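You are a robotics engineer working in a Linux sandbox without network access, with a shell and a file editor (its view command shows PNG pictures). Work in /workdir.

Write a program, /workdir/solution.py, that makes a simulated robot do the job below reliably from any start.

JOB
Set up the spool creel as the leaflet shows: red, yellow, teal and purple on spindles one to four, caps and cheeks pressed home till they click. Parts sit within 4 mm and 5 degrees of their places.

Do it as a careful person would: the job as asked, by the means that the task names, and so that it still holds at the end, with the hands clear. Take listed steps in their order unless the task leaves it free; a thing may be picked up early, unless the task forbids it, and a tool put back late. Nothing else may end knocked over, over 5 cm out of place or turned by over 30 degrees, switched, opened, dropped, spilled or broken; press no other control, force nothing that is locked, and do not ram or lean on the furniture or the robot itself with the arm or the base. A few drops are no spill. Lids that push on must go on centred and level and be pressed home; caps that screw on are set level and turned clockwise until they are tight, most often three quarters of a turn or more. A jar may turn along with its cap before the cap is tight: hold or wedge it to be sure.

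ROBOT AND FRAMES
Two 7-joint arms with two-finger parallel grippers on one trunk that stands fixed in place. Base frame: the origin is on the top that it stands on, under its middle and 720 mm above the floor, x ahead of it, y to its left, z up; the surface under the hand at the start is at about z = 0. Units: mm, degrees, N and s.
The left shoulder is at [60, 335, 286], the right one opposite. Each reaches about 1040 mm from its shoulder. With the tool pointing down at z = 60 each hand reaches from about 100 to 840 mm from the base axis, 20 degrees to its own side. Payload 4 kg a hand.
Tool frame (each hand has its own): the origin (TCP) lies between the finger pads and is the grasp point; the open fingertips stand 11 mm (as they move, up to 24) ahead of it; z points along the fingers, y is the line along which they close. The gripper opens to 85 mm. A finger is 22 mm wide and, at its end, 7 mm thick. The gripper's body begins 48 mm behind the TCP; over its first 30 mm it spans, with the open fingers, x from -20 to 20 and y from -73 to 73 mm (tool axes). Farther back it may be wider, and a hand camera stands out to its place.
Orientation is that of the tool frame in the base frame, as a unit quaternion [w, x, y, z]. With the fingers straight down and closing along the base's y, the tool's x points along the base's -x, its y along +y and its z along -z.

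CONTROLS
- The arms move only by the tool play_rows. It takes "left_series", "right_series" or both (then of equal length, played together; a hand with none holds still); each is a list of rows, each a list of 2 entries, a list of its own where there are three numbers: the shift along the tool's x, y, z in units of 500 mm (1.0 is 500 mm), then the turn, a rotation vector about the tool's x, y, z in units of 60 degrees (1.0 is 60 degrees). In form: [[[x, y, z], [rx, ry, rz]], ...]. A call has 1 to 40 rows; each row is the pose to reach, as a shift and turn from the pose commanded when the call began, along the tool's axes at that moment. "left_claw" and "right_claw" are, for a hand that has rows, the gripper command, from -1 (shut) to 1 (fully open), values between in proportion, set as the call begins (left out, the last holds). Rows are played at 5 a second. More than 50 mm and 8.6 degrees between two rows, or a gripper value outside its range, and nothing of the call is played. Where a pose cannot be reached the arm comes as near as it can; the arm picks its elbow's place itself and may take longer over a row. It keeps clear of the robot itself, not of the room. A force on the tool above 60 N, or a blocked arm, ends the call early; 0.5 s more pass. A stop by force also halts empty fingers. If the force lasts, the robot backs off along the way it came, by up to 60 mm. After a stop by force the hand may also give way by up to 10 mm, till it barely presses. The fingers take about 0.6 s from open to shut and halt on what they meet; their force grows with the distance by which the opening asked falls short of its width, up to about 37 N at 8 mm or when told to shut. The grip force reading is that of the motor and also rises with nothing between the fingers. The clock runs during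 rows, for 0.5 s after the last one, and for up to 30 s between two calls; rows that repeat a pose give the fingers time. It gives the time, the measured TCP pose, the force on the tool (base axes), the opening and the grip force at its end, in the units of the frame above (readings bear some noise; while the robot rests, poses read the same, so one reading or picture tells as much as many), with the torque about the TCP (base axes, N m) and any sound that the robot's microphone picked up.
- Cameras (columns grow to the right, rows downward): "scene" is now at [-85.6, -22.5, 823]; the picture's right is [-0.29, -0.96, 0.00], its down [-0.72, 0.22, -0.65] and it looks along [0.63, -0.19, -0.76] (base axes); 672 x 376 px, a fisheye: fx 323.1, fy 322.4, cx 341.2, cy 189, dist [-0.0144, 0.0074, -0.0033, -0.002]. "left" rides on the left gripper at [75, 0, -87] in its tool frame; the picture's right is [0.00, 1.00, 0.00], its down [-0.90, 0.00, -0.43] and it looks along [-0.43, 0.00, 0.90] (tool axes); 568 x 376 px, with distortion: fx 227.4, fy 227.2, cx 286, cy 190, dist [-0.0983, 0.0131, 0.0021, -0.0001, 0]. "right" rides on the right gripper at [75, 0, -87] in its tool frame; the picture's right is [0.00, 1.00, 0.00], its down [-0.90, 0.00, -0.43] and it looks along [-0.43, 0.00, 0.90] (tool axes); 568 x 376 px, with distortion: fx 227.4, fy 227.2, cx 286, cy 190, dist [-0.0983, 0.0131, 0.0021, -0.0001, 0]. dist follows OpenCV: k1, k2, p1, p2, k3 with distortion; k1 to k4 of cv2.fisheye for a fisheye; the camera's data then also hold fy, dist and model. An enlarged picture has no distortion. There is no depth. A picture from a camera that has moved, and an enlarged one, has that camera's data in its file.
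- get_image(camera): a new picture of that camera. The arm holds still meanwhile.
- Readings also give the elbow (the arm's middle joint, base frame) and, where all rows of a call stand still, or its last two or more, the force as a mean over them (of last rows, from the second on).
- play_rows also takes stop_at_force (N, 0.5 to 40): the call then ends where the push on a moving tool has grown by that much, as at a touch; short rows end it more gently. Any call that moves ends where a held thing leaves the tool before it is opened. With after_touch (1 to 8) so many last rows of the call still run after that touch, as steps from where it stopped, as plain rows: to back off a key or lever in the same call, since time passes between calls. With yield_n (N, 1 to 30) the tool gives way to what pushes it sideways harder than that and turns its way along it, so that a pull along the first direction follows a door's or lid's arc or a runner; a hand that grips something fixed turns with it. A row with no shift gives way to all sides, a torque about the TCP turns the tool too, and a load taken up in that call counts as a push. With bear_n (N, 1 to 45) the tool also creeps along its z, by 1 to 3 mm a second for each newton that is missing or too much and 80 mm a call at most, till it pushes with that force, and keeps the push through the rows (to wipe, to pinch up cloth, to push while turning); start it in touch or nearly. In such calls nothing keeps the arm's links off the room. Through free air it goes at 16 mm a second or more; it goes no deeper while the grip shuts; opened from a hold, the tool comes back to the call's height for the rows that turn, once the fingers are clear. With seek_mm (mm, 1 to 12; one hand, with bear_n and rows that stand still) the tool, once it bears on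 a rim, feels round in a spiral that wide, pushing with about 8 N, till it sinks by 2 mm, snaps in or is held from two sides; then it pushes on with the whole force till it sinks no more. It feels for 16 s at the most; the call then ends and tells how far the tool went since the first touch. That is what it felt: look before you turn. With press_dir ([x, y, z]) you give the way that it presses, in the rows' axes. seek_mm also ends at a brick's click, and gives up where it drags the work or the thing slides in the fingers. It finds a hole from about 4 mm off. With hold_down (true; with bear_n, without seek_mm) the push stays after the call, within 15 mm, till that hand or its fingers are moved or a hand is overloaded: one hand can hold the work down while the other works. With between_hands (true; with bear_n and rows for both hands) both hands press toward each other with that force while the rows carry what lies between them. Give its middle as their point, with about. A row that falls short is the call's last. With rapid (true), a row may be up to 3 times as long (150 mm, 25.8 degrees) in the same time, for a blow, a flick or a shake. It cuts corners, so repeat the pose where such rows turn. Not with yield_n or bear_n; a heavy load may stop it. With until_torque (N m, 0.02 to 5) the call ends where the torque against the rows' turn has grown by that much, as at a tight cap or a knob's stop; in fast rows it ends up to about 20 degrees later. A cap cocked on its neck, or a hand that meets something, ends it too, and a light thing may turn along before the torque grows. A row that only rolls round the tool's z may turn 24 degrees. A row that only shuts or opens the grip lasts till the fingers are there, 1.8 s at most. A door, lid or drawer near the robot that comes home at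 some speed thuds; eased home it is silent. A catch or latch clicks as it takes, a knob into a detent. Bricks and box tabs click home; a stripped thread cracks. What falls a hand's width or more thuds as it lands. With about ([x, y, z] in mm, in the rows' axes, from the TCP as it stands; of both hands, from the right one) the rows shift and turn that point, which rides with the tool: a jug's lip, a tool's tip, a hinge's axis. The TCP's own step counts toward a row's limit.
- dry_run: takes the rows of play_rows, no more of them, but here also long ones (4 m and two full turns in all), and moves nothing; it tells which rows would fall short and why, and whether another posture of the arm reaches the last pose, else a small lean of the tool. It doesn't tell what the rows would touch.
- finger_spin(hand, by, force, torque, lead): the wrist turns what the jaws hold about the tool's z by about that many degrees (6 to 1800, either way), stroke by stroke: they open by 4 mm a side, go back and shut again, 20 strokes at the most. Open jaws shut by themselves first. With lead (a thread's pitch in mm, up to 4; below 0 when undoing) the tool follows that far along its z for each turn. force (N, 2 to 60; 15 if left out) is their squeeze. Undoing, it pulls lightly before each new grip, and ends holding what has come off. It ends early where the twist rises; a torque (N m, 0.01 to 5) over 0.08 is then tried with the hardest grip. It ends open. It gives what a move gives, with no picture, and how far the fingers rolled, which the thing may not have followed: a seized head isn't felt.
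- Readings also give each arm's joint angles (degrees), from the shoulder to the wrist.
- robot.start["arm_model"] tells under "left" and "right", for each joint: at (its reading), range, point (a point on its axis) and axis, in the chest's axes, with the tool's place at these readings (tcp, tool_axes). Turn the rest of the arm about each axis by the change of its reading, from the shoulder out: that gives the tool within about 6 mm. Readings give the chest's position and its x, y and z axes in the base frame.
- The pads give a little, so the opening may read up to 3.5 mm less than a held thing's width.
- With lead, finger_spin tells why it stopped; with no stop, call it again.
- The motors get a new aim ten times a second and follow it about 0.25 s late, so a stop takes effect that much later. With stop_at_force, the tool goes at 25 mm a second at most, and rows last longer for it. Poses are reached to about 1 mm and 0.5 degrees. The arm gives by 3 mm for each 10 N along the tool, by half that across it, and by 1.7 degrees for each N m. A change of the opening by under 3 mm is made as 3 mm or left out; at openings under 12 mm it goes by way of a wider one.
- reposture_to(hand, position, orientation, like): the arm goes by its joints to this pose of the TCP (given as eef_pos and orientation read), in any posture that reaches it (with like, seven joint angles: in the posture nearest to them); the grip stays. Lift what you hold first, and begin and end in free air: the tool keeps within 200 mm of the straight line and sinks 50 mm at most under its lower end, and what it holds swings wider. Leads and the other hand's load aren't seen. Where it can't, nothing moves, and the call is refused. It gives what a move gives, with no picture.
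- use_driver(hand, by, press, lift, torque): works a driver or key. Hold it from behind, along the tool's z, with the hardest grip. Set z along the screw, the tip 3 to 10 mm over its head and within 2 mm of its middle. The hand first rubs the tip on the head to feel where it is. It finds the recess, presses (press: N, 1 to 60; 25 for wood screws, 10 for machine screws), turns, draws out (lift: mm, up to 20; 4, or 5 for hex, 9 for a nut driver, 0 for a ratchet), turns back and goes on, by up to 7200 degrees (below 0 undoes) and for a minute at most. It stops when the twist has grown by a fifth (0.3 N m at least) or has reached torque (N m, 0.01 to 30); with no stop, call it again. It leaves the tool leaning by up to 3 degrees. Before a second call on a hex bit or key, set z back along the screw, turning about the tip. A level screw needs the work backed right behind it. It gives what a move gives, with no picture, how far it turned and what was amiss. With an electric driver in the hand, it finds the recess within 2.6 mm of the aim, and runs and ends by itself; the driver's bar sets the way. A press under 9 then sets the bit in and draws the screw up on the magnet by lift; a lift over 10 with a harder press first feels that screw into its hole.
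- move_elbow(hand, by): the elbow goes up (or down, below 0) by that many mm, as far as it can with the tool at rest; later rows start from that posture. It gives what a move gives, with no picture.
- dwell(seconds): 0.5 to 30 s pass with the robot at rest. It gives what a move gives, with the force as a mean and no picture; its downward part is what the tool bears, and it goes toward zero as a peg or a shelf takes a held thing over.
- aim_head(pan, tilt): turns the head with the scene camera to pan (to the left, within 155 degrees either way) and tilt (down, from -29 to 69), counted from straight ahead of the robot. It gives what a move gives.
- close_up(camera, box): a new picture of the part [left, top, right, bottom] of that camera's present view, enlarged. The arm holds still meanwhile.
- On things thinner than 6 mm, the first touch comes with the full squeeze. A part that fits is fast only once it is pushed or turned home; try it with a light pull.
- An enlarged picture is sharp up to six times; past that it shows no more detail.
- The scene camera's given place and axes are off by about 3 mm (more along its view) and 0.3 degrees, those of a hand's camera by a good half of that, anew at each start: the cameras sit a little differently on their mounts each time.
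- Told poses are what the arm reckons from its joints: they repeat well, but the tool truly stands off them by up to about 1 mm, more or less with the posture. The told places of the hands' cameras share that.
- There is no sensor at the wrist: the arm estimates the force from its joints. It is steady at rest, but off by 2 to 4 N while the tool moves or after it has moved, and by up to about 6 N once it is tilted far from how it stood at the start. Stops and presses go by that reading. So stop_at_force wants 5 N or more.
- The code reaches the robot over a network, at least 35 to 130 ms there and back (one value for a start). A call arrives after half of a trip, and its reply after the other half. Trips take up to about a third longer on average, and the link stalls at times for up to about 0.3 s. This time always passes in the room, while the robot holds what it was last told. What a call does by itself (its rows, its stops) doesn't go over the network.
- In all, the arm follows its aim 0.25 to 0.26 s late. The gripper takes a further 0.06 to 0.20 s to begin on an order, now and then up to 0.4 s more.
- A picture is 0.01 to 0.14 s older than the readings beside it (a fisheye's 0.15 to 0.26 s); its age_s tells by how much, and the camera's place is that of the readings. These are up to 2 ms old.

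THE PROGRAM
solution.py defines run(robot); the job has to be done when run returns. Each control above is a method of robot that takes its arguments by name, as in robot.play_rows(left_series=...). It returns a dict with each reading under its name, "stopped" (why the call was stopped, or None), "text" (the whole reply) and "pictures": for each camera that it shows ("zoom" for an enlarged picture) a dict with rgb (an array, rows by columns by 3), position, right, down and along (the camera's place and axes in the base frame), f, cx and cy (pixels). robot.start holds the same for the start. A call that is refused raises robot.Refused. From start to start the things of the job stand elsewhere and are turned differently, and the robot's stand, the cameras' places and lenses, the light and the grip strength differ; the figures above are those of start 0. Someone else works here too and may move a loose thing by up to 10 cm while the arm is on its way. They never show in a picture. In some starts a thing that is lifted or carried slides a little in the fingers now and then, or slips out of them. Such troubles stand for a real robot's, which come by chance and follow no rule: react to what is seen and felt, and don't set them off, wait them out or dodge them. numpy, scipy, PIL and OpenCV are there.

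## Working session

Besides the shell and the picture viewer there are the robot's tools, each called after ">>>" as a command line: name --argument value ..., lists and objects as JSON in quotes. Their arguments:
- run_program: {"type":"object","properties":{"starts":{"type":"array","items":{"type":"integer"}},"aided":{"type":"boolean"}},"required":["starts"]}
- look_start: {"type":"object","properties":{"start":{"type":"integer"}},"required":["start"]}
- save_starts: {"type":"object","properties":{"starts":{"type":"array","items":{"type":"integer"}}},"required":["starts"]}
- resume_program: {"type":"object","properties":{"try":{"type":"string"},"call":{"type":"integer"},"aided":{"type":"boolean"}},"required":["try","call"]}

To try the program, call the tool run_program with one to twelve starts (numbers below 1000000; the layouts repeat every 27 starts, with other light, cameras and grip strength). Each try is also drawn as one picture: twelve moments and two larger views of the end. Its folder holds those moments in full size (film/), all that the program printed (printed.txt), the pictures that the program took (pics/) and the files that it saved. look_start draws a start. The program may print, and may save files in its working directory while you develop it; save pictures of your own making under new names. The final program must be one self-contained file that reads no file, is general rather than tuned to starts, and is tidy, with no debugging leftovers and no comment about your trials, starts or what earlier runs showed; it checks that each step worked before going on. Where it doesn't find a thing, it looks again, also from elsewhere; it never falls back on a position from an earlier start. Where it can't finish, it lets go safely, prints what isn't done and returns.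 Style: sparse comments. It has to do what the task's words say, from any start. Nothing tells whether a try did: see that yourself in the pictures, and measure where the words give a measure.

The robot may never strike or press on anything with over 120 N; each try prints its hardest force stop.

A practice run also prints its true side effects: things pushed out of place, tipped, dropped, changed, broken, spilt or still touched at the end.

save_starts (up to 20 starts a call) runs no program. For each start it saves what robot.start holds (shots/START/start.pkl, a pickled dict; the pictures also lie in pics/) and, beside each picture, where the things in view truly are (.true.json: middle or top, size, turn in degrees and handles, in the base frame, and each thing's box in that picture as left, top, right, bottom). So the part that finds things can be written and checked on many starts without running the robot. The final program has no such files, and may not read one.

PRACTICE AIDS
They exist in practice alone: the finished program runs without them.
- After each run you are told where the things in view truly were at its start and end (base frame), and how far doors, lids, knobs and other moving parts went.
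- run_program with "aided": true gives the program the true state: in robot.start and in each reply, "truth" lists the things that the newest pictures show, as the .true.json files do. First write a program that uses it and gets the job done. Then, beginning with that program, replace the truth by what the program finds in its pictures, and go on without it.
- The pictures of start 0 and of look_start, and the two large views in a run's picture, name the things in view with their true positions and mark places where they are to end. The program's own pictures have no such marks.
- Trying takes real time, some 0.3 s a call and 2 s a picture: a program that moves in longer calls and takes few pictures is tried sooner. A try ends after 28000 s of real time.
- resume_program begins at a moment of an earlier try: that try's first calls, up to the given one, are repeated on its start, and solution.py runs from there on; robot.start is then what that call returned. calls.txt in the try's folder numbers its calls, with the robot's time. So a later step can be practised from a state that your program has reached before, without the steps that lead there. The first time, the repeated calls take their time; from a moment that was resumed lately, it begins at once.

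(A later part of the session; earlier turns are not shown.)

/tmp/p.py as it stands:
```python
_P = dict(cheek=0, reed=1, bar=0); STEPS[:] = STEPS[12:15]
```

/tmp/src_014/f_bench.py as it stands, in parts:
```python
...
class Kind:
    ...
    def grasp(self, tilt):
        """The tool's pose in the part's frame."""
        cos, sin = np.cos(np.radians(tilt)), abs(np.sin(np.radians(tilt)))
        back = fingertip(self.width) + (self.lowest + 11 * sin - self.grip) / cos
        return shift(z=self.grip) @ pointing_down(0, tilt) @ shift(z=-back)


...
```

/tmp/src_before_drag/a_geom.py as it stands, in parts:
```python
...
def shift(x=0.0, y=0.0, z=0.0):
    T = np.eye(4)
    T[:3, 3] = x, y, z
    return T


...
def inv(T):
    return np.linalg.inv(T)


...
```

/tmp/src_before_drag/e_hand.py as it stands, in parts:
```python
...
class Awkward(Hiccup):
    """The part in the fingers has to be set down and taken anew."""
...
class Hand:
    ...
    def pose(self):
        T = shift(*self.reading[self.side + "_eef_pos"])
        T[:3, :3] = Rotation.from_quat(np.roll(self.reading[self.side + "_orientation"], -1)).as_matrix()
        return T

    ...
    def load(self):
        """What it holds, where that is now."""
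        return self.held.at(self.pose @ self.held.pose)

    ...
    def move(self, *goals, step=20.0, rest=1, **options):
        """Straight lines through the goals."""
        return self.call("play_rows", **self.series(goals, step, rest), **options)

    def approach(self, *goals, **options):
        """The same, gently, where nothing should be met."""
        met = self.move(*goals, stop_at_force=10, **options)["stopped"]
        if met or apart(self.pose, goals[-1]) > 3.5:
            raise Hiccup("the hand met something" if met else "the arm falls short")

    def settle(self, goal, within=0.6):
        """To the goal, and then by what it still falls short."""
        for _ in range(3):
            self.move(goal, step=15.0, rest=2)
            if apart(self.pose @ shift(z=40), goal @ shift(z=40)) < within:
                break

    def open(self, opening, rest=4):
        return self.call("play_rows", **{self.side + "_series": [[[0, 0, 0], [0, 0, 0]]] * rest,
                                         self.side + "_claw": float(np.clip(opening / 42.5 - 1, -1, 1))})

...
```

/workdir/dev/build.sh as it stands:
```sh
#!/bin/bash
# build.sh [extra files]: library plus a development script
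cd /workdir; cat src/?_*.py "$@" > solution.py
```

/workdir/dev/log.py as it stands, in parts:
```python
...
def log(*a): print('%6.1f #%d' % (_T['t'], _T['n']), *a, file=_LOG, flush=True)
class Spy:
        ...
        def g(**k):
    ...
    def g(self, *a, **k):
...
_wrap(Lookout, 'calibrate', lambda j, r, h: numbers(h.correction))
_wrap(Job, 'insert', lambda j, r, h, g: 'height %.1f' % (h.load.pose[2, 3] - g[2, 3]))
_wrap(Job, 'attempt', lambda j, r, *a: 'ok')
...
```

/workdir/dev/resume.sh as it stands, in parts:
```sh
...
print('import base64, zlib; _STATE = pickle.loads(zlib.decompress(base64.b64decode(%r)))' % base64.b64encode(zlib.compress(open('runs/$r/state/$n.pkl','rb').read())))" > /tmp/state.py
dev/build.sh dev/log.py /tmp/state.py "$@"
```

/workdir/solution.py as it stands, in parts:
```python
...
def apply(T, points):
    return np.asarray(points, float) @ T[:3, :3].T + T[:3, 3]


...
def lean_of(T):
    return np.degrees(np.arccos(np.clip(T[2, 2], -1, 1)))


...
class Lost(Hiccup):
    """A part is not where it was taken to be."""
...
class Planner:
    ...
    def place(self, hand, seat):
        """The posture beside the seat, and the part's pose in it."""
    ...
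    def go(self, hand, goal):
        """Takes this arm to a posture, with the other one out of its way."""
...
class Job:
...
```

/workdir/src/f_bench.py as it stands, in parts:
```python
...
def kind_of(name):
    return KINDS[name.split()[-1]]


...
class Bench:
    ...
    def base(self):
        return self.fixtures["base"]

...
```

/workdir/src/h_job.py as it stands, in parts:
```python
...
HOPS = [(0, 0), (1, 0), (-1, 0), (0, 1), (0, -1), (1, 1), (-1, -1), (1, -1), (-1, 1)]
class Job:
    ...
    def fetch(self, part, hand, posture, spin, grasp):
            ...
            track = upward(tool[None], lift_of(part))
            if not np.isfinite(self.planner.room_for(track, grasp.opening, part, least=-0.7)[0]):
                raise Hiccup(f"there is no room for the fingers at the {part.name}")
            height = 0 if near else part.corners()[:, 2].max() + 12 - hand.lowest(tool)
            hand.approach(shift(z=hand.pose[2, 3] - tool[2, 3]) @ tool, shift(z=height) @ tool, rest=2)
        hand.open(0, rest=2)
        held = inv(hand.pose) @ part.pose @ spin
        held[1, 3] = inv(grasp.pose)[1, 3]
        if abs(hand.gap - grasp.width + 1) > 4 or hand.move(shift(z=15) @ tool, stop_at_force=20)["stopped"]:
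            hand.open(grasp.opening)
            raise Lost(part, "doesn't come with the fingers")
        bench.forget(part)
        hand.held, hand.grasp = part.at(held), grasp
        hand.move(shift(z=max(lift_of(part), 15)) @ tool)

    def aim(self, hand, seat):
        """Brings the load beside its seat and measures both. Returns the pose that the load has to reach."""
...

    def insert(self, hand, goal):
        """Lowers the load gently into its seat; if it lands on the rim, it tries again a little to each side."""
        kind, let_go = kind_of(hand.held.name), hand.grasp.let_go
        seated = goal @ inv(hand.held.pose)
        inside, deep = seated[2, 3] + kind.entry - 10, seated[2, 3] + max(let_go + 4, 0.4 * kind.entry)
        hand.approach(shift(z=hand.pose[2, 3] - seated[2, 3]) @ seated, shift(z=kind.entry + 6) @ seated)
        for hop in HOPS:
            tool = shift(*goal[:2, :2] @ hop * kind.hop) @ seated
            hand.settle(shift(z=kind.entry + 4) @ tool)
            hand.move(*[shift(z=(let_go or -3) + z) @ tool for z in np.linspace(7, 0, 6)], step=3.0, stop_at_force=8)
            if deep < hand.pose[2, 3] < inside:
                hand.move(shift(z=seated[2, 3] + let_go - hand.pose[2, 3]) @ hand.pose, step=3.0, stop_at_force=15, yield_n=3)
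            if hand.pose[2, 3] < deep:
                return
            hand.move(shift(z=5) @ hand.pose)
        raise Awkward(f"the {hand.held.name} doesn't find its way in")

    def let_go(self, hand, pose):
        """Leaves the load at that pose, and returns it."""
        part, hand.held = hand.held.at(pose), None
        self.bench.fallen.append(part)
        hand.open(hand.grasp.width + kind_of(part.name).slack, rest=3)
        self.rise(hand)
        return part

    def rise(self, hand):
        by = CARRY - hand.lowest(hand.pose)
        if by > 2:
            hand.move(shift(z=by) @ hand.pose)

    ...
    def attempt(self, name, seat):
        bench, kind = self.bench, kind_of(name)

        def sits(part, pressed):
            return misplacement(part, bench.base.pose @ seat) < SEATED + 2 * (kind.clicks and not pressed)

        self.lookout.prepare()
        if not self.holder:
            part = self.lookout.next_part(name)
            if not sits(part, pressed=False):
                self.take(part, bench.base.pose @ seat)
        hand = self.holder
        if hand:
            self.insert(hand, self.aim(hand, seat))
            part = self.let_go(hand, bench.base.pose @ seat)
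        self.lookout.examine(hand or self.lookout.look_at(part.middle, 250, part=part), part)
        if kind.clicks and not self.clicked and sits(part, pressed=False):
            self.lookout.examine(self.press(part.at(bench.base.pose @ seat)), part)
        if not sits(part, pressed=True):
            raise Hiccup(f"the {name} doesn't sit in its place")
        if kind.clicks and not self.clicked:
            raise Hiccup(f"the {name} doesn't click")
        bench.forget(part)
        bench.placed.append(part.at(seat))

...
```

```bash
cd /workdir; sed -n 183,236p runs/031_start32/log.txt | grep -v ranked | sed -E "s/ +/ /g; s/\[ /[/g; s/stop_at_force/saf/" | cut -c1-170; echo; sed -n 296,320p runs/031_start32/log.txt | sed -E "s/ +/ /g; s/\[ /[/g; s/stop_at_force/saf/" | cut -c1-170
```

```text
 290.5 #125 fit 56 fetch* cheek share 0.83 moved [-0.62 0.45 -0.2 -0.7 -0.01 -0.01] at [295.18 -394.04 19.3 ] 4.6 err [122.15 -363.77 -5.05]
 290.5 #125 fit 57 fetch* cheek share 0.84 moved [-0.6 0.42 0.03 -0.39 -0. 0.01] at [295.19 -394.07 19.53] 4.6 err [122.18 -363.91 -4.82]
 295.6 #126 play r approach 8 {'saf': 10} [295.8 -405.3 106. ] q [-49 39 0 118 -28 65 -14] F [2.7 1. 2.7] gap 85.1 0.0 
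 295.6 #127 fit 58 fetch* cheek share 0.85 moved [0.01 0.43 0.53 0.42 -0.03 -0.08] at [295.16 -393.64 20.06] 4.5 err [122.15 -363.65 -4.29]
 295.6 #127 fit 59 fetch* cheek share 0.80 moved [-0. 0.19 0.07 -0.05 -0. -0.03] at [295.17 -393.87 19.6 ] 4.6 err [122.16 -363.7 -4.75]
 299.1 #128 play r approach 6 {'saf': 10} [295.8 -405.6 63.8] q [-49 45 0 118 -29 59 -11] F [1.1 -0.7 4.5] gap 85.1 0.1 
 300.8 #129 play r fetch 2 {'right_claw': -1.0} [295.9 -405.7 63.8] q [-49 45 0 118 -29 59 -11] F [1.1 -0.7 4.4] gap 72.0 26.8 
 302.2 #130 play r fetch 2 {'saf': 20} [296.2 -406.1 78.9] q [-49 43 0 118 -28 62 -13] F [2.2 -0.2 1.9] gap 72.0 26.7 
 304.1 #131 play r fetch 7 {} [296. -405.8 195.4] q [-48 27 2 114 -25 79 -22] F [1.8 0.7 3. ] gap 72.0 26.4 
 304.1 #131 AIM right 
 310.0 #132 repo r travel 0 {} [172.9 -257.6 194.4] q [65 21 0 127 14 76 11] F [-1. -1.2 1.2] gap 72.0 27.0 
 310.0 #133 fit 60 check_load* cheek share 0.88 moved [-0.06 -0.36 0.3 0.05 -0.01 -0.01] at [171.62 -269.21 150.95] 174.5 err [-1.3 -239.21 126.6 ]
 310.0 #133 fit 61 check_load cheek share 0.87 moved [-0.05 -0.34 3.29 0.07 -0.01 -0.01] at [171.62 -269.23 150.93] 174.5 err [-1.3 -239.23 126.58]
 310.0 #133 fit 62 check_load cheek share 0.52 moved [-0.04 -0.55 -0.39 0.14 -0.01 -0.01] at [171.62 -269.02 144.26] 174.5 err [-1.3 -238.99 119.91]
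 310.0 #133 fit 63 check_load cheek share 0.52 moved [-0.06 -0.39 1.94 0.22 0.02 -0.08] at [171.62 -269.18 143.58] 174.4 err [-1.3 -239.11 119.23]
 310.0 #133 fit 64 check_load cheek share 0.38 moved [-0.02 -0.45 -2.07 0.1 -0. 0.02] at [171.58 -269.11 136.58] 174.5 err [-1.34 -239.09 112.23]
 310.0 #133 fit 65 check_load cheek share 0.38 moved [-0.07 -0.24 -1.64 0.12 0.1 -0.01] at [171.61 -269.34 134.01] 174.5 err [-1.35 -239.31 109.66]
 310.0 #133 fit 66 check_load cheek share 0.34 moved [-0.07 -0.01 0.18 0.08 0.11 -0.07] at [171.59 -269.56 132.83] 174.4 err [-1.38 -239.55 108.48]
 310.0 #134 fit 67 fitted base share 0.82 moved [-0.59 -1.84 0.11 -0.03 0.08 -0.1 ] at [202.77 -131.76 0.11] -95.7 err [-0.21 1.16 -0.09]
 310.0 #135 fit 68 aim base share 1.00 moved [-0.3 -0.14 -0.03 0. 0. -0. ] at [202.66 -131.45 0.08] -95.7 err [-0.34 1.55 -0.12]
 310.0 #135 INSERT right 
 318.1 #136 play r approach 10 {'saf': 10} [154.7 -215.6 88.1] q [70 39 -1 125 12 60 4] F [0.4 -1.6 0.5] gap 72.0 26.7 
 319.3 #137 play r settle 3 {} [154. -215.6 86.3] q [70 40 -1 125 12 60 4] F [0.2 -1.3 1.3] gap 72.0 27.0 
 320.7 #138 play r insert 11 {'saf': 8} [153.8 -215.6 82.1] q [70 40 -1 125 12 59 4] F [0.7 -2.6 -0.6] gap 72.0 26.9 STOP
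 321.7 #139 play r insert 2 {} [153.8 -214.7 87.3] q [70 40 -1 125 12 60 4] F [0.5 -0.9 0.5] gap 72.0 27.2 
 322.9 #140 play r settle 3 {} [152.7 -215.8 86.1] q [70 40 -1 125 12 60 3] F [1. -1.6 0.7] gap 72.0 26.6 
 324.3 #141 play r insert 11 {'saf': 8} [152.9 -215.9 81.8] q [70 40 -1 125 12 59 3] F [0.8 0. -0.1] gap 72.0 26.2 STOP
 325.2 #142 play r insert 2 {} [153. -216. 87.3] q [70 39 -1 126 12 59 3] F [0.6 0.2 -0.6] gap 72.0 26.7 
 326.4 #143 play r settle 3 {} [155.5 -214.9 86. ] q [70 40 -1 125 12 60 4] F [-0.7 -0.5 -0.1] gap 72.0 26.3 
 327.7 #144 play r insert 11 {'saf': 8} [155.4 -215.6 82. ] q [70 40 -1 125 12 59 3] F [-1.2 -0.6 1.5] gap 72.0 26.8 STOP
 328.7 #145 play r insert 2 {} [155.5 -216.1 87.1] q [70 40 -1 125 12 60 3] F [-0.4 -0.3 0.2] gap 72.0 26.9 
 329.8 #146 play r settle 3 {} [154.4 -216.2 85.7] q [69 40 -1 125 12 60 4] F [1.1 -1. -0.7] gap 72.0 26.7 
 331.2 #147 play r insert 11 {'saf': 8} [154.4 -215.5 81.9] q [70 40 -1 125 12 59 3] F [1.3 0.4 0.6] gap 72.0 27.1 STOP
 332.2 #148 play r insert 2 {} [154.2 -216.7 87. ] q [70 40 -1 125 12 60 3] F [0.5 0.3 0.3] gap 72.0 26.7 
 333.3 #149 play r settle 3 {} [154.4 -213. 85.9] q [70 40 -1 125 12 60 3] F [-1.2 -0.2 0.8] gap 72.0 27.0 
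 334.5 #150 play r settle 3 {} [154.4 -214.3 85.9] q [69 40 -2 125 12 60 4] F [-1.6 0.5 0.5] gap 72.0 26.3 
 335.9 #151 play r insert 11 {'saf': 8} [154.4 -213.7 81.7] q [69 40 -2 125 12 59 4] F [-0.5 0.4 1.1] gap 72.0 26.8 STOP
 336.9 #152 play r insert 2 {} [154.2 -214.8 86.9] q [69 40 -2 125 12 60 4] F [-0.3 -0.6 0.3] gap 72.0 26.7 
 338.0 #153 play r settle 3 {} [152.3 -216.6 85.7] q [70 40 -2 126 12 59 3] F [0.7 0.8 0.4] gap 72.0 26.4 
 339.4 #154 play r insert 11 {'saf': 8} [152.3 -216.5 81.6] q [70 40 -2 126 12 59 3] F [-0.2 -0.5 1.3] gap 72.0 26.6 STOP
 340.4 #155 play r insert 2 {} [152.3 -216.5 86.6] q [70 40 -2 125 12 60 3] F [-0.8 -1.2 -0.9] gap 72.0 27.1 
 341.6 #156 play r settle 3 {} [156.6 -213.9 86.5] q [69 40 -2 125 12 60 3] F [0.5 -2.6 -0.2] gap 72.0 26.8 
 342.8 #157 play r settle 3 {} [155.6 -213.9 85.4] q [69 40 -2 125 12 59 3] F [-0.3 -3.1 0.3] gap 72.0 26.6 
 343.9 #158 play r settle 3 {} [155.5 -214.1 86.2] q [69 40 -2 125 12 60 3] F [-0.4 -2.2 0.9] gap 72.0 26.7 
 345.4 #159 play r insert 11 {'saf': 8} [155.5 -214. 81.8] q [69 40 -2 125 12 59 3] F [-1. -0.8 2.1] gap 72.0 27.0 STOP
 346.3 #160 play r insert 2 {} [155.6 -214.1 86.9] q [69 40 -2 125 12 60 4] F [-0.8 -1. 1. ] gap 72.0 26.5 
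 347.5 #161 play r settle 3 {} [153. -213.9 85.6] q [70 40 -2 125 12 60 3] F [-0.8 -0.9 0.4] gap 72.0 26.6 
 348.9 #162 play r insert 11 {'saf': 8} [153.1 -213.4 81.9] q [70 40 -2 125 12 59 3] F [-0.1 -0.8 2. ] gap 72.0 26.8 STOP
 349.9 #163 play r insert 2 {} [152.6 -214.4 86.7] q [70 40 -2 125 12 60 3] F [1.4 -1. -0.5] gap 72.0 27.1 
 351.0 #164 play r settle 3 {} [155.4 -216.5 86. ] q [69 40 -2 125 12 60 3] F [1.5 -0.7 -0.5] gap 72.0 26.7 
 352.4 #165 play r insert 11 {'saf': 8} [155.6 -216. 81.5] q [69 40 -2 125 12 59 3] F [1.2 0.5 2.3] gap 72.0 26.5 STOP
 353.4 #166 play r insert 2 {} [155.5 -216.9 86.8] q [69 40 -2 125 12 60 4] F [-1.3 -0.8 0.1] gap 72.0 26.9 
 353.4 #166 !! insert Awkward the cheek doesn't find its way in
 353.4 #166 RECOVER 

 438.5 #202 play l let_go 3 {'left_claw': -0.55} [155.9 -230.2 77.3] q [74 51 -2 72 -10 62 116] F [2.5 0.2 2.2] gap 19.6 0.1 
 440.3 #203 play l rise 6 {} [155.7 -230.1 163.8] q [74 45 -1 66 -10 73 114] F [1.6 0.9 0.6] gap 19.6 0.0 
 440.3 #203 EXAMINE left cheek
 440.3 #204 fit 91 examine* cheek share 0.91 moved [-0.07 -0.35 -0.01 -0.05 0.65 0.16] at [153.74 -228.33 24.49] -5.5 err [-19. -198.34 0.14]
 440.3 #204 examine 0.2s off 0.7 cheek
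 440.3 #204 PRESS cheek
 441.8 #205 play l touch 1 {'left_claw': -1.0} [155.7 -230.1 163.5] q [74 45 -1 66 -10 73 114] F [1.6 0.9 0.5] gap 0.0 21.7 
 443.1 #206 repo l travel 0 {} [152.6 -227.8 161.3] q [81 42 1 73 -1 66 106] F [2.2 1.1 1. ] gap 0.0 22.2 
 443.9 #207 play l approach 4 {'saf': 10} [152.3 -227.9 159.3] q [81 42 1 73 -1 65 106] F [1.1 0.4 1.9] gap 0.0 21.4 
 443.9 #207 !! press Hiccup the arm falls short
 443.9 #207 RECOVER 
 444.8 #208 play l rise 2 {} [152.3 -228.7 162.4] q [81 42 1 73 -1 66 106] F [1.6 0.7 1. ] gap 0.0 21.5 
 446.3 #209 repo l travel 0 {} [152.3 -229.1 213.5] q [81 39 0 68 0 73 105] F [1.1 1.5 0.7] gap 0.0 22.0 
 449.9 #210 repo l travel 0 {} [117.7 -266.9 489.4] q [74 26 7 49 -31 87 47] F [0.6 2.1 -1.4] gap 0.0 21.6 
 451.9 #211 repo l travel 0 {} [165.1 -176.2 369.1] q [72 18 -2 75 -7 74 32] F [0.7 0.5 0.1] gap 0.0 21.7 
 454.2 #212 repo l travel 0 {} [166.8 -176.7 193.6] q [73 26 0 97 -12 45 39] F [0.6 1. 1.6] gap 0.0 22.2 
 454.2 #212 EXAMINE left cheek
 454.2 #213 fit 92 examine* cheek share 0.93 moved [0.13 -0.17 0.58 -0.17 -0.59 -0.05] at [153.86 -228.52 25.07] -5.5 err [-19.11 -198.43 0.72]
 454.2 #213 examine 0.2s off 0.7 cheek
 454.2 #213 PRESS cheek
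 455.2 #214 play l touch 1 {'left_claw': -1.0} [166.7 -176.6 193.8] q [73 26 0 97 -12 45 39] F [0.7 0.9 1.6] gap 0.0 21.9 
 460.5 #215 repo l travel 0 {} [151.8 -228.1 161.5] q [81 42 1 73 0 66 -50] F [2. 0.7 2.2] gap 0.0 21.5 
 463.1 #216 play l approach 4 {'saf': 10} [153.7 -227.9 116.4] q [80 45 0 76 -1 60 -49] F [0.9 0.4 2.1] gap 0.0 21.9 
 464.7 #217 play l touch 6 {'saf': 8} [153.6 -228.5 108.5] q [81 45 1 77 0 58 -50] F [1.3 -0.8 1.4] gap 0.0 17.6 STOP
 466.9 #218 play l bear 8 {'bear_n': 30} [153.5 -229.1 107. ] q [80 45 0 77 -1 57 -49] F [-0.2 10.1 29.7] gap 0.0 17.2 {'heard': 'snap'} 
```

```bash
cd /workdir; grep -l seek_mm dev/* runs/*/log.txt runs/*/calls.txt runs/*/printed.txt 2>/dev/null | head; for r in runs/029* runs/030* runs/031*; do awk -v r=$r '/INSERT/{n=0} /play . insert .*stop_at_force.: 8/{n++} /STEP/{s=$4" "$5} / insert [0-9.]+s height|!! insert/{ if(n>1) print r, s, n, $NF}' $r/log.txt; done
```

```text
runs/014_start1/log.txt
runs/019_start8/log.txt
runs/019_start9/log.txt
runs/022_start10/log.txt
runs/022_start19/log.txt
runs/029_start56 bar  3 3.8
runs/029_start60 bar  3 2.8
runs/029_start61 washer  3 6.1
runs/029_start61 cheek  9 in
runs/029_start62 washer  3 8.6
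runs/029_start63 cheek  9 in
runs/030_start72 reed  3 -1.1
runs/030_start73 cheek  2 0.6
runs/031_start28 reed  9 in
runs/031_start32 cheek  9 in
runs/031_start32 cheek  9 in
```

```bash
cd /workdir; for r in runs/029* runs/030* runs/031*; do awk '/STEP/{s=$4; if($5=="spool") s=$5} / insert [0-9.]+s height/{print s, $NF}' $r/log.txt; done | sort -k1,1 -k2,2n | awk '{a[$1]=a[$1]" "$2} END{for(k in a) print k, a[k]}' | fold -w 220
```

```text
reed  -2.0 -1.8 -1.8 -1.2 -1.1 -1.1 -1.0 -0.9 -0.6 -0.4 -0.3 -0.3 -0.0 -0.0 0.1 0.2 0.4 0.4 0.4 0.5 0.6 0.8 0.8 1.0 1.3 1.3
cap  -1.5 -1.3 -1.2 -1.2 -1.2 -1.0 -1.0 -0.9 -0.9 -0.9 -0.8 -0.8 -0.8 -0.8 -0.7 -0.7 -0.7 -0.7 -0.7 -0.6 -0.6 -0.6 -0.5 -0.5 -0.5 -0.5 -0.4 -0.4 -0.4 -0.4 -0.4 -0.4 -0.3 -0.3 -0.3 -0.3 -0.2 -0.2 -0.1 -0.1 -0.1 -0.0 -0.0 
0.0 0.1 0.1 0.1 0.1 0.1 0.1 0.1 0.1 0.1 0.1 0.2 0.2 0.2 0.3 0.3 0.3 0.3 0.5 0.5 0.5 0.5 0.6 0.6 0.6 0.7 0.7 0.7 0.8 0.8 0.8 0.8 0.9 1.1 1.1 1.2 1.5
washer  5.2 5.3 5.4 5.5 5.6 5.6 5.6 5.6 5.6 5.7 5.8 5.8 5.8 5.8 5.8 5.9 5.9 5.9 5.9 5.9 5.9 6.0 6.0 6.0 6.0 6.0 6.1 6.1 6.1 6.1 6.2 6.2 6.2 6.2 6.2 6.3 6.3 6.4 6.4 6.5 6.5 6.5 6.5 6.5 6.6 6.6 6.6 6.6 6.7 6.7 6.7 6.7 6.8 
6.8 6.8 6.8 6.9 7.0 7.0 7.0 7.0 7.2 7.4 7.8 8.6 9.5 24.5 24.6 24.7 24.7 24.8 24.8 24.8 24.9 24.9 24.9 25.0 25.0 25.0 25.5
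cheek  -1.0 -1.0 -0.7 -0.7 -0.5 -0.3 -0.3 -0.3 -0.2 -0.1 -0.1 -0.0 -0.0 0.0 0.1 0.1 0.2 0.2 0.2 0.3 0.3 0.3 0.4 0.4 0.5 0.5 0.5 0.5 0.6 0.6 0.6 0.6 0.6 0.6 0.6 0.8 0.8 0.8 0.8 0.9 0.9 0.9 0.9 1.0 1.1 1.3 1.6 1.8 2.1 3.0 
3.2 3.8
spool  -2.0 -1.7 -1.7 -1.7 -1.5 -1.4 -1.4 -1.4 -1.4 -1.4 -1.4 -1.3 -1.3 -1.3 -1.3 -1.3 -1.2 -1.2 -1.2 -1.2 -1.2 -1.2 -1.2 -1.2 -1.1 -1.1 -1.1 -1.1 -1.1 -1.0 -1.0 -1.0 -1.0 -1.0 -1.0 -1.0 -1.0 -1.0 -1.0 -0.9 -0.9 -0.9 -0.
9 -0.9 -0.8 -0.8 -0.8 -0.8 -0.8 -0.8 -0.8 -0.7 -0.7 -0.7 -0.7 -0.7 -0.7 -0.7 -0.7 -0.7 -0.7 -0.7 -0.6 -0.6 -0.6 -0.6 -0.6 -0.6 -0.5 -0.5 -0.5 -0.4 -0.4 -0.3 -0.3 -0.3 -0.2 0.0 0.7 3.0
bar  2.1 2.4 2.7 2.8 2.8 2.8 2.9 2.9 3.0 3.0 3.0 3.0 3.2 3.3 3.3 3.4 3.5 3.5 3.6 3.6 3.6 3.7 3.8 3.8 3.8 3.8 3.8 3.9 4.0 4.0 4.0 4.1 4.2 4.2 4.2 4.2 4.4 4.5 4.6 4.7
```

```bash
cd /workdir; for r in 019_start8 019_start9 022_start10 022_start19; do echo == $r; grep -h -B2 -A2 seek_mm runs/$r/log.txt | sed -E "s/q \[[^]]*\]//; s/ +/ /g; s/\[ /[/g; s/stop_at_force/saf/" | cut -c1-260 | head -12; done; for r in 029_start61 029_start63; do echo == $r; n=$(grep -n '!! insert' runs/$r/log.txt | head -1 | cut -d: -f1); sed -n "$((n-45)),${n}p" runs/$r/log.txt | grep -E "aim base|check_load\*|approach|insert 1[0-9]" | sed -E "s/q \[[^]]*\]//; s/ +/ /g; s/\[ /[/g; s/stop_at_force/saf/" | cut -c1-170; done
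```

```text
== 019_start8
1209.5 #609 play r settle 3 {} [263.4 -160.7 105.7] F [-1.5 1.7 -0.7] gap 10.1 32.0 
1210.8 #610 play r insert 3 {'saf': 8} [261.9 -159.9 101.6] F [-4.8 1.8 -1.7] gap 10.1 32.1 STOP
1220.2 #611 play r insert 4 {'bear_n': 8, 'seek_mm': 4} [260.8 -156. 81.7] F [0.5 1.6 2. ] gap 10.1 32.0 {'the right tool went since the first touch': [-0.7, 4.2, -16.0]} STOP stopped in row 4 (right hand): it sank and bears again, or is held from two sides; t
1221.2 #612 play r insert 2 {'saf': 8} [260.7 -156. 81.7] F [0.3 1.6 4.9] gap 10.1 32.2 
1221.2 #612 insert 0.0s height 4.0
== 019_start9
 652.4 #386 play r settle 3 {} [292.6 -79.5 96.1] F [0.5 -0.8 0. ] gap 12.0 29.0 
 653.7 #387 play r insert 3 {'saf': 8} [292.6 -79.6 90.9] F [-0.2 -0.4 0.5] gap 12.0 28.5 STOP
 670.9 #388 play r insert 4 {'bear_n': 8, 'seek_mm': 4} [288.8 -79.4 88.1] F [-0.7 -3.3 6.5] gap 12.0 28.1 {'the right tool went since the first touch': [-4.2, 0.1, -2.8]} 
 672.0 #389 play r insert 2 {'saf': 8} [289.1 -79.8 87.7] F [0. -2.2 0.8] gap 12.0 28.8 STOP
 689.2 #390 play r insert 4 {'bear_n': 8, 'seek_mm': 4} [284. -80.9 85. ] F [6.1 -3.4 9.7] gap 12.0 28.3 {'the right tool went since the first touch': [-5.4, -1.4, -1.9]} 
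 690.3 #391 play r insert 2 {'saf': 8} [283.9 -80.7 84.8] F [1.1 -0.7 -1.7] gap 12.0 28.9 STOP
 707.5 #392 play r insert 4 {'bear_n': 8, 'seek_mm': 4} [289.7 -80.1 81.7] F [2.8 0.1 7.3] gap 12.0 29.2 {'the right tool went since the first touch': [5.7, 0.6, -3.1]} 
 707.5 #392 !! insert Hiccup the cheek doesn't find its way in
 707.5 #392 RECOVER 
--
 717.5 #400 play r settle 3 {} [287.3 -79.5 90.8] F [-0.2 -1.1 0.1] gap 12.0 28.5 
 718.8 #401 play r insert 3 {'saf': 8} [287.6 -79.5 82.5] F [-0.1 -2. -1.2] gap 12.0 29.1 STOP
== 022_start10
 337.3 #169 play r settle 3 {} [377.2 -134.6 181.1] F [1.4 2.2 -0.8] gap 48.4 27.7 
 344.0 #170 play r insert 32 {'saf': 8} [378. -135.6 95.8] F [-0.4 1.9 1.7] gap 48.4 27.1 STOP
 349.3 #171 play r insert 4 {'bear_n': 8, 'seek_mm': 4} [379.5 -136.4 87.9] F [-0.1 2. -1.1] gap 48.4 27.6 {'the right tool went since the first touch': [1.3, -0.9, -8.1]} STOP stopped in row 4 (right hand): it sank and bears again, or is held from two sides; 
 350.3 #172 play r insert 2 {'saf': 8} [379.3 -136.5 88. ] F [0.1 2.3 -1.3] gap 48.4 27.3 
 350.3 #172 insert 0.0s height -3.4
--
 825.2 #452 play r settle 3 {} [290.7 -166.5 153.4] F [0.6 0.2 1.5] gap 5.9 28.2 
 828.8 #453 play r insert 19 {'saf': 8} [291.3 -168.4 116.8] F [1.9 -0.4 -0.7] gap 5.9 27.9 STOP
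 846.0 #454 play r insert 4 {'bear_n': 8, 'seek_mm': 4} [291. -169.3 116.5] F [3.3 -1.3 8. ] gap 5.9 28.2 {'the right tool went since the first touch': [-0.4, -1.4, -0.4]} 
 847.1 #455 play r insert 7 {'saf': 8} [290.9 -168.8 116.5] F [2.4 1.3 0.8] gap 5.9 28.4 STOP
 864.1 #456 play r insert 4 {'bear_n': 8, 'seek_mm': 4} [291.4 -170.8 115.9] F [6.3 12.6 5.6] gap 6.7 28.6 {'the right tool went since the first touch': [0.3, -2.0, -0.5]} 
 865.2 #457 play r insert 7 {'saf': 8} [291.5 -170.8 115.9] F [1.4 2.2 1.3] gap 6.4 28.6 STOP
== 022_start19
 864.5 #435 play r settle 3 {} [233.2 -79.1 156. ] F [3. -0.7 1.9] gap 5.9 22.0 
 868.3 #436 play r insert 19 {'saf': 8} [232.4 -79.6 116.6] F [3.6 -0.1 0.7] gap 5.9 21.4 STOP
 885.5 #437 play r insert 4 {'bear_n': 8, 'seek_mm': 4} [236.2 -79.1 112.7] F [1.2 -2.7 8.9] gap 5.9 22.1 {'the right tool went since the first touch': [3.5, 0.5, -2.1]} 
 886.7 #438 play r insert 5 {'saf': 8} [235.8 -79.1 112.7] F [0. -2.5 0.5] gap 5.9 21.8 STOP
 904.0 #439 play r insert 4 {'bear_n': 8, 'seek_mm': 4} [235.9 -79.4 112.3] F [1.6 -4.7 11.3] gap 5.9 22.2 {'the right tool went since the first touch': [0.1, -0.3, -0.5]} 
 905.1 #440 play r insert 5 {'saf': 8} [235.5 -79.5 112.3] F [-0.8 -3.3 3.2] gap 5.9 22.8 STOP
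 905.1 #440 !! insert Awkward the reed doesn't find its way in
== 029_start61
 927.7 #477 play l approach 10 {'saf': 10} [224.7 15.3 97.5] F [0.6 -1.2 1.5] gap 11.9 41.4 
 930.2 #479 play l insert 11 {'saf': 8} [225.1 15.3 92.6] F [0.3 0.1 2.4] gap 11.9 41.9 STOP
 935.9 #484 play l insert 11 {'saf': 8} [223. 14.4 92.5] F [3.8 -0.2 1.5] gap 11.9 41.9 STOP
 941.5 #489 play l insert 11 {'saf': 8} [226.5 15.5 92.7] F [0.6 -1.1 1.4] gap 11.9 41.6 STOP
 947.2 #494 play l insert 11 {'saf': 8} [223.7 13.8 92.2] F [1. 2.8 2.5] gap 11.9 41.4 STOP
 952.9 #499 play l insert 11 {'saf': 8} [225.8 16.3 92.5] F [-0.6 -3.5 1.2] gap 11.9 41.8 STOP
 958.9 #504 play l insert 11 {'saf': 8} [222.9 13.8 92.2] F [2.4 0.9 2.1] gap 11.9 42.3 STOP
 964.7 #509 play l insert 11 {'saf': 8} [226.9 16.1 92.5] F [-1.5 -1.9 0.9] gap 11.9 41.8 STOP
 970.4 #514 play l insert 11 {'saf': 8} [222.7 15.7 92.5] F [2. -0.4 1.9] gap 11.9 42.1 STOP
 976.0 #519 play l insert 11 {'saf': 8} [226.4 14.5 92.2] F [0.2 0.2 1.6] gap 11.9 41.9 STOP
== 029_start63
 875.5 #436 fit 156 check_load* cheek share 0.77 moved [-0.25 -0.68 -0.88 0.28 0.16 -0.37] at [321.05 -57.18 153.81] 6.9 err 
 875.5 #436 fit 157 check_load* cheek share 0.65 moved [-0.14 -0.09 -0.14 0.09 -0.01 0.04] at [321.09 -56.59 154.54] 7.3 err 
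 875.5 #436 fit 158 check_load* cheek share 0.81 moved [-1.59 -1.16 -0.92 -0.16 1.56 -0.63] at [319.78 -57.83 153.77] 6.7 err 
 875.5 #438 fit 161 aim base share 1.00 moved [0.57 -0.11 -0.04 0. 0. -0. ] at [340.94 -175.13 -0.39] -82.4 err 
 883.4 #439 play r approach 10 {'saf': 10} [292.3 -79.5 97.8] F [1.3 -0.8 0.1] gap 12.0 30.9 
 885.8 #441 play r insert 11 {'saf': 8} [292.7 -79.1 95.1] F [1.2 -0.9 0.1] gap 12.0 30.8 STOP
 889.0 #444 play r insert 11 {'saf': 8} [294.2 -78.9 94.6] F [0.9 -0.2 0.6] gap 12.0 30.5 STOP
 894.7 #449 play r insert 11 {'saf': 8} [291.8 -79.4 94.8] F [1.3 -1.4 0.6] gap 12.0 30.8 STOP
 898.1 #452 play r insert 11 {'saf': 8} [292.5 -78.2 94.5] F [0.7 -0.2 0.8] gap 12.0 30.8 STOP
 903.8 #457 play r insert 11 {'saf': 8} [293.1 -80.1 94.2] F [1. 2. -1.7] gap 12.0 31.2 STOP
 907.2 #460 play r insert 11 {'saf': 8} [294.6 -77.9 93.7] F [0.5 -2.4 0.4] gap 12.0 30.6 STOP
 912.9 #465 play r insert 11 {'saf': 8} [291.3 -80.1 94.2] F [-0.2 2.8 -0.3] gap 12.0 30.4 STOP
 917.5 #469 play r insert 11 {'saf': 8} [294.6 -80.3 94.1] F [0.3 -0.4 -0.1] gap 12.0 30.9 STOP
 922.0 #473 play r insert 11 {'saf': 8} [291.2 -78.6 94.3] F [1.9 -2.8 1.7] gap 12.0 30.7 STOP
```

```bash
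cd /workdir; cat dev/sub.py; cat > /tmp/e.py <<'EOF'
import sys; sys.path.insert(0, 'dev')
from sub import *
s = open('src/h_job.py').read()
a = s.index('    def insert(self, hand, goal):'); b = s.index('    def let_go(self, hand, pose):')
s = s[:a] + '''    def insert(self, hand, goal, hops):
        """Lowers the load gently into its seat, with these hops to the side as long as it lands on the rim.
        Returns whether it went in."""
        kind, let_go = kind_of(hand.held.name), hand.grasp.let_go
        seated = goal @ inv(hand.held.pose)
        deep = max(let_go + 4, (0.65 if kind.clicks else 0.4) * kind.entry)

        def height():
            return hand.pose[2, 3] - seated[2, 3]

        for hop in hops:
            tool = shift(*goal[:2, :2] @ hop * kind.hop) @ seated
            hand.approach(shift(z=height()) @ tool, shift(z=kind.entry + 6) @ tool)
            hand.settle(shift(z=kind.entry + 4) @ tool)
            hand.move(*[shift(z=(let_go or -3) + z) @ tool for z in np.linspace(7, 0, 6)], step=3.0, stop_at_force=8)
            if deep < height() < kind.entry - 10:
                hand.move(shift(z=let_go - height()) @ hand.pose, step=3.0, stop_at_force=15, yield_n=3)
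            if height() < deep or self.clicked:
                return True
            hand.move(shift(z=kind.entry + 14 - height()) @ hand.pose)
        return False

    def mount(self, hand, seat):
        """Brings the load into its seat. After a miss it measures anew, if it can from another posture."""
        for hops in (HOPS[:1], HOPS[:5], HOPS):
            if self.insert(hand, self.aim(hand, seat), hops):
                return self.let_go(hand, self.bench.base.pose @ seat)
            self.planner.shunned += self.planner.tried
            self.rise(hand)
        raise Awkward(f"the {hand.held.name} doesn't find its way in")

''' + s[b:]
s = s.replace('''        if hand:
            self.insert(hand, self.aim(hand, seat))
            part = self.let_go(hand, bench.base.pose @ seat)
''', '''        if hand:
            part = self.mount(hand, seat)
''')
open('src/h_job.py', 'w').write(s)
s = open('dev/log.py').read()
s = s.replace("lambda j, r, h, g: 'height %.1f' % (h.load.pose[2, 3] - g[2, 3])", "lambda j, r, h, g, *a: ('height %.1f' if r else '!! MISS %.1f') % (h.load.pose[2, 3] - g[2, 3])")
open('dev/log.py', 'w').write(s)
EOF
python3 /tmp/e.py; grep -n "clicked" src/h_job.py
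```

```text
def sub(f,*pairs):
    s=open(f).read()
    for a,b in zip(pairs[::2],pairs[1::2]):
        assert s.count(a)==1,(f,a,s.count(a))
        s=s.replace(a,b)
    open(f,'w').write(s)
def between(f,a,b,new):
    s=open(f).read(); i=s.index(a); j=s.index(b,i) if b else len(s)
    open(f,'w').write(s[:i]+new+s[j:])
251:    def clicked(self):
320:            if height() < deep or self.clicked:
367:            if not self.clicked:
448:        if kind.clicks and not self.clicked and sits(part, pressed=False):
452:        if kind.clicks and not self.clicked:
```

```bash
cd /workdir; cat dev/resume.sh; cat dev/t2.py; cat dev/mc.py; grep STEP runs/030_start66/log.txt | tail -10; ls runs/030_start66/state
```

```text
#!/bin/bash
# resume.sh RUN CALL [extra files]: dev build that begins with the state dumped at that call
cd /workdir; r=$1; n=$2; shift 2
python3 -c "
import base64,zlib
print('import base64, zlib; _STATE = pickle.loads(zlib.decompress(base64.b64decode(%r)))' % base64.b64encode(zlib.compress(open('runs/$r/state/$n.pkl','rb').read())))" > /tmp/state.py
dev/build.sh dev/log.py /tmp/state.py "$@"
from lib import *
def plan(job,part,seat):
    pl=job.planner; b=job.bench; t=time.time(); out=[]
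    for n in range(4):
        c,*p=pl.pick(part,seat)
        if np.isfinite(c): return ('okD' if any('drag' in o for o in out) else 'ok%d'%n)+' '+' '.join(out)+' then %.0f w%s (%.1fs)'%(c,p[3].width,time.time()-t)
        r=pl.relay(part,seat) if np.isfinite(pl.pick(part,part.pose)[0]) else None
        if r: rest,p=r
        else:
            try: h,q,tool,way=pl.dragging(part)
            except Lost: return 'NONE%d '%n+' '.join(out)+' (%.1fs)'%(time.time()-t)
            part.pose=way@part.pose; z=b.level_at(part.middle,part.name); part.pose[2,3]=z+kind_of(part.name).flat[2,3]
            out.append('drag%s tilt%d'%((b.base.pose[:2,:2].T@way[:2,3]).round(),180-lean_of(tool))); continue
        out.append('w%s>%s'%(p[3].width,'up' if rest[2,2]>.5 else 'flat')); part.pose=rest
    return 'NONE9 '+' '.join(out)
from lib import *
sys.path.insert(0,'/tmp')
from t2 import plan
from multiprocessing import Pool
RUNS=[r for r in sorted(os.listdir('/workdir/runs')) if r[:3] in ('029','030')]
def one(a):
    kindname,seed=a; rng=np.random.default_rng(seed)
    for _ in range(200):
        run=RUNS[rng.integers(len(RUNS))]; ns=[int(os.path.basename(f)[:-4]) for f in glob.glob(f'/workdir/runs/{run}/state/*')]
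        job=load_job(run,ns[rng.integers(len(ns))]); b=job.bench
        if 'base' not in b.fixtures or not b.remaining(): continue
        name,seat=b.remaining()[0]
        if name.split()[-1]!=kindname or not b.named(name): continue
        old=b.named(name)[0]; b.forget(old); seat=b.base.pose@seat; kind=kind_of(name)
        for _ in range(100):
            t=rng.uniform(); p=(old.middle*(1-t)+seat[:3,3]*t+rng.normal(size=3)*45)*[1,1,0]
            p[2]=b.level_at(p,name)
            if p[2] not in (0,24): continue
            R=turn(z=rng.uniform(0,360)); part=new_part(name,shift(*p)@R@kind.flat)
            others=b.things()+b.room[1:]
            def gap(pose): return clearance(place_balls(pose[None],part.solid.balls)+[0,0,1.5,0],others,30).min()
            if gap(part.pose)<0.3: continue
            how='free'
            if kindname in('spool','cap','bar') and p[2]==0:
                for d in range(int(rng.uniform(0,120))):
                    q=shift(*R[:3,1])@part.pose
                    if gap(q)<0.3: how='touch'; break
                    part.pose=q
            if p[2]: 
                if (b.base.distance(part.corners()*[1,1,0]+[0,0,5])>0).mean()>0.3: continue
                how='deck'
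            b.fallen.append(part)
            return kindname,seed,run,how,(inv(b.base.pose)@np.r_[part.middle,1])[:3].round(),part.middle.round(),plan(job,part,seat)
if __name__=='__main__':
    with Pool(os.cpu_count()) as pool:
        for k in sys.argv[2:]:
            res=[r for r in pool.map(one,[(k,s) for s in (range(int(sys.argv[1])) if ',' not in sys.argv[1] else map(int,sys.argv[1].split(',')))]) if r]
            import collections
            print(k,collections.Counter((r[3],r[-1].split()[0]) for r in res))
            for r in res:
                if 'NONE' in r[-1] or 'drag' in r[-1]: print('   ',*r[1:])
 438.5 #204 STEP purple spool 
 486.0 #227 STEP cap 
 546.6 #261 STEP cap 
 653.8 #315 STEP cap 
 707.8 #347 STEP cap 
 760.0 #380 STEP cheek 
 829.9 #413 STEP cheek 
 890.1 #444 STEP reed 
 945.6 #468 STEP bar 
 988.8 #490 STEP bar 
0.pkl
112.pkl
133.pkl
161.pkl
183.pkl
204.pkl
227.pkl
261.pkl
315.pkl
347.pkl
380.pkl
413.pkl
444.pkl
468.pkl
490.pkl
70.pkl
90.pkl
```

```bash
cd /workdir; cat > dev/hem.py <<'EOF'
_mount = Job.mount; _seen = set(); _pick = Planner.pick; _forced = set()
def _mount2(self, hand, seat):
    n = len(self.bench.placed)
    if n not in _seen and n in _AT:
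        _seen.add(n)
        posture, goal = self.planner.place(hand, self.bench.base.pose @ shift(*_AT[n][:2], 118))
        self.planner.go(hand, posture); tool = goal @ inv(hand.held.pose)
        hand.approach(shift(z=hand.pose[2, 3] - tool[2, 3]) @ tool, tool)
        load, hand.held = hand.load, None
        log('DROP', load.name, load.middle); hand.open(hand.gap + 20, rest=3); hand.open(0)
        raise Lost(load, 'was dropped')
    return _mount(self, hand, seat)
Job.mount = _mount2
def _pick2(self, part, seat, *w):
    n = len(self.bench.placed)
    if part in self.bench.fallen and n not in _forced: return (np.inf,)
    return _pick(self, part, seat, *w)
Planner.pick = _pick2
_drag = Job.drag
def _drag2(self, part):
    _forced.add(len(self.bench.placed)); log('drag from', part.middle, 'lean', lean_of(part.pose), 'in base', apply(inv(self.bench.base.pose), part.middle)); _drag(self, part); log('drag to', part.middle)
Job.drag = _drag2
EOF
echo "_AT = {8: (-70, 22), 9: (0, 24), 10: (70, 70), 11: (30, -86)}; STEPS[:] = STEPS[:12]" > /tmp/p.py; dev/resume.sh 030_start66 227 dev/hem.py /tmp/p.py; python3 -m py_compile solution.py
```

```text
(no output)
```

>>> resume_program --try "030_start66" --call 227

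```text
start 66: the program ran to its end; ended at 5939 s after 1733 calls; force stops 0; side effects: none; picture: runs/032_start66/film.png
truly, at the start (base frame, mm): creel base middle [331.0, 142.0, 58.0], turned -87.0 degrees; felt brake washer middle [236.0, 513.0, 19.0], turned -84.0 degrees; red yarn spool middle [86.0, 201.0, 35.0], turned -102.0 degrees; felt brake washer middle [290.0, 518.0, 19.0], turned -84.0 degrees; yellow yarn spool middle [179.0, 187.0, 35.0], turned 179.0 degrees; felt brake washer middle [343.0, 523.0, 19.0], turned -84.0 degrees; teal yarn spool middle [279.0, 391.0, 35.0], turned -63.0 degrees; felt brake washer middle [397.0, 529.0, 19.0], turned -84.0 degrees; purple yarn spool middle [380.0, 405.0, 35.0], turned 50.0 degrees; tension bar middle [322.0, -148.0, 21.0], turned -97.0 degrees; tension bar middle [315.0, -203.0, 21.0], turned -97.0 degrees; reed middle [309.0, -258.0, 47.0], turned -7.0 degrees; stop cap middle [154.0, 300.0, 10.0], turned 159.0 degrees; stop cap middle [477.0, 547.0, 10.0], turned 19.0 degrees; stop cap middle [369.0, 335.0, 10.0], turned -175.0 degrees; stop cap middle [514.0, 351.0, 10.0], turned 162.0 degrees
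truly, at the end (base frame, mm): creel base middle [331.0, 142.0, 58.0], turned -87.0 degrees; felt brake washer middle [380.0, 109.0, 28.0], turned -163.0 degrees; red yarn spool middle [373.0, 250.0, 65.0], turned -137.0 degrees; felt brake washer middle [382.0, 39.0, 28.0], turned 145.0 degrees; yellow yarn spool middle [376.0, 180.0, 65.0], turned 144.0 degrees; felt brake washer middle [373.0, 248.0, 28.0], turned 165.0 degrees; teal yarn spool middle [381.0, 109.0, 65.0], turned -29.0 degrees; felt brake washer middle [376.0, 179.0, 28.0], turned 178.0 degrees; purple yarn spool middle [383.0, 39.0, 65.0], turned -7.0 degrees; tension bar middle [322.0, -148.0, 21.0], turned -97.0 degrees; tension bar middle [315.0, -203.0, 21.0], turned -97.0 degrees; reed middle [309.0, -258.0, 47.0], turned -7.0 degrees; stop cap middle [361.0, 217.0, 35.0], turned 134.0 degrees; stop cap middle [376.0, 179.0, 113.0], turned -69.0 degrees; stop cap middle [365.0, 146.0, 35.0], turned 91.0 degrees; stop cap middle [373.0, 249.0, 113.0], turned 105.0 degrees
Stopped: no cap is to be seen.
Not done: cap, cap.
sim 5939 s, 1960 calls, cpu 1088
```

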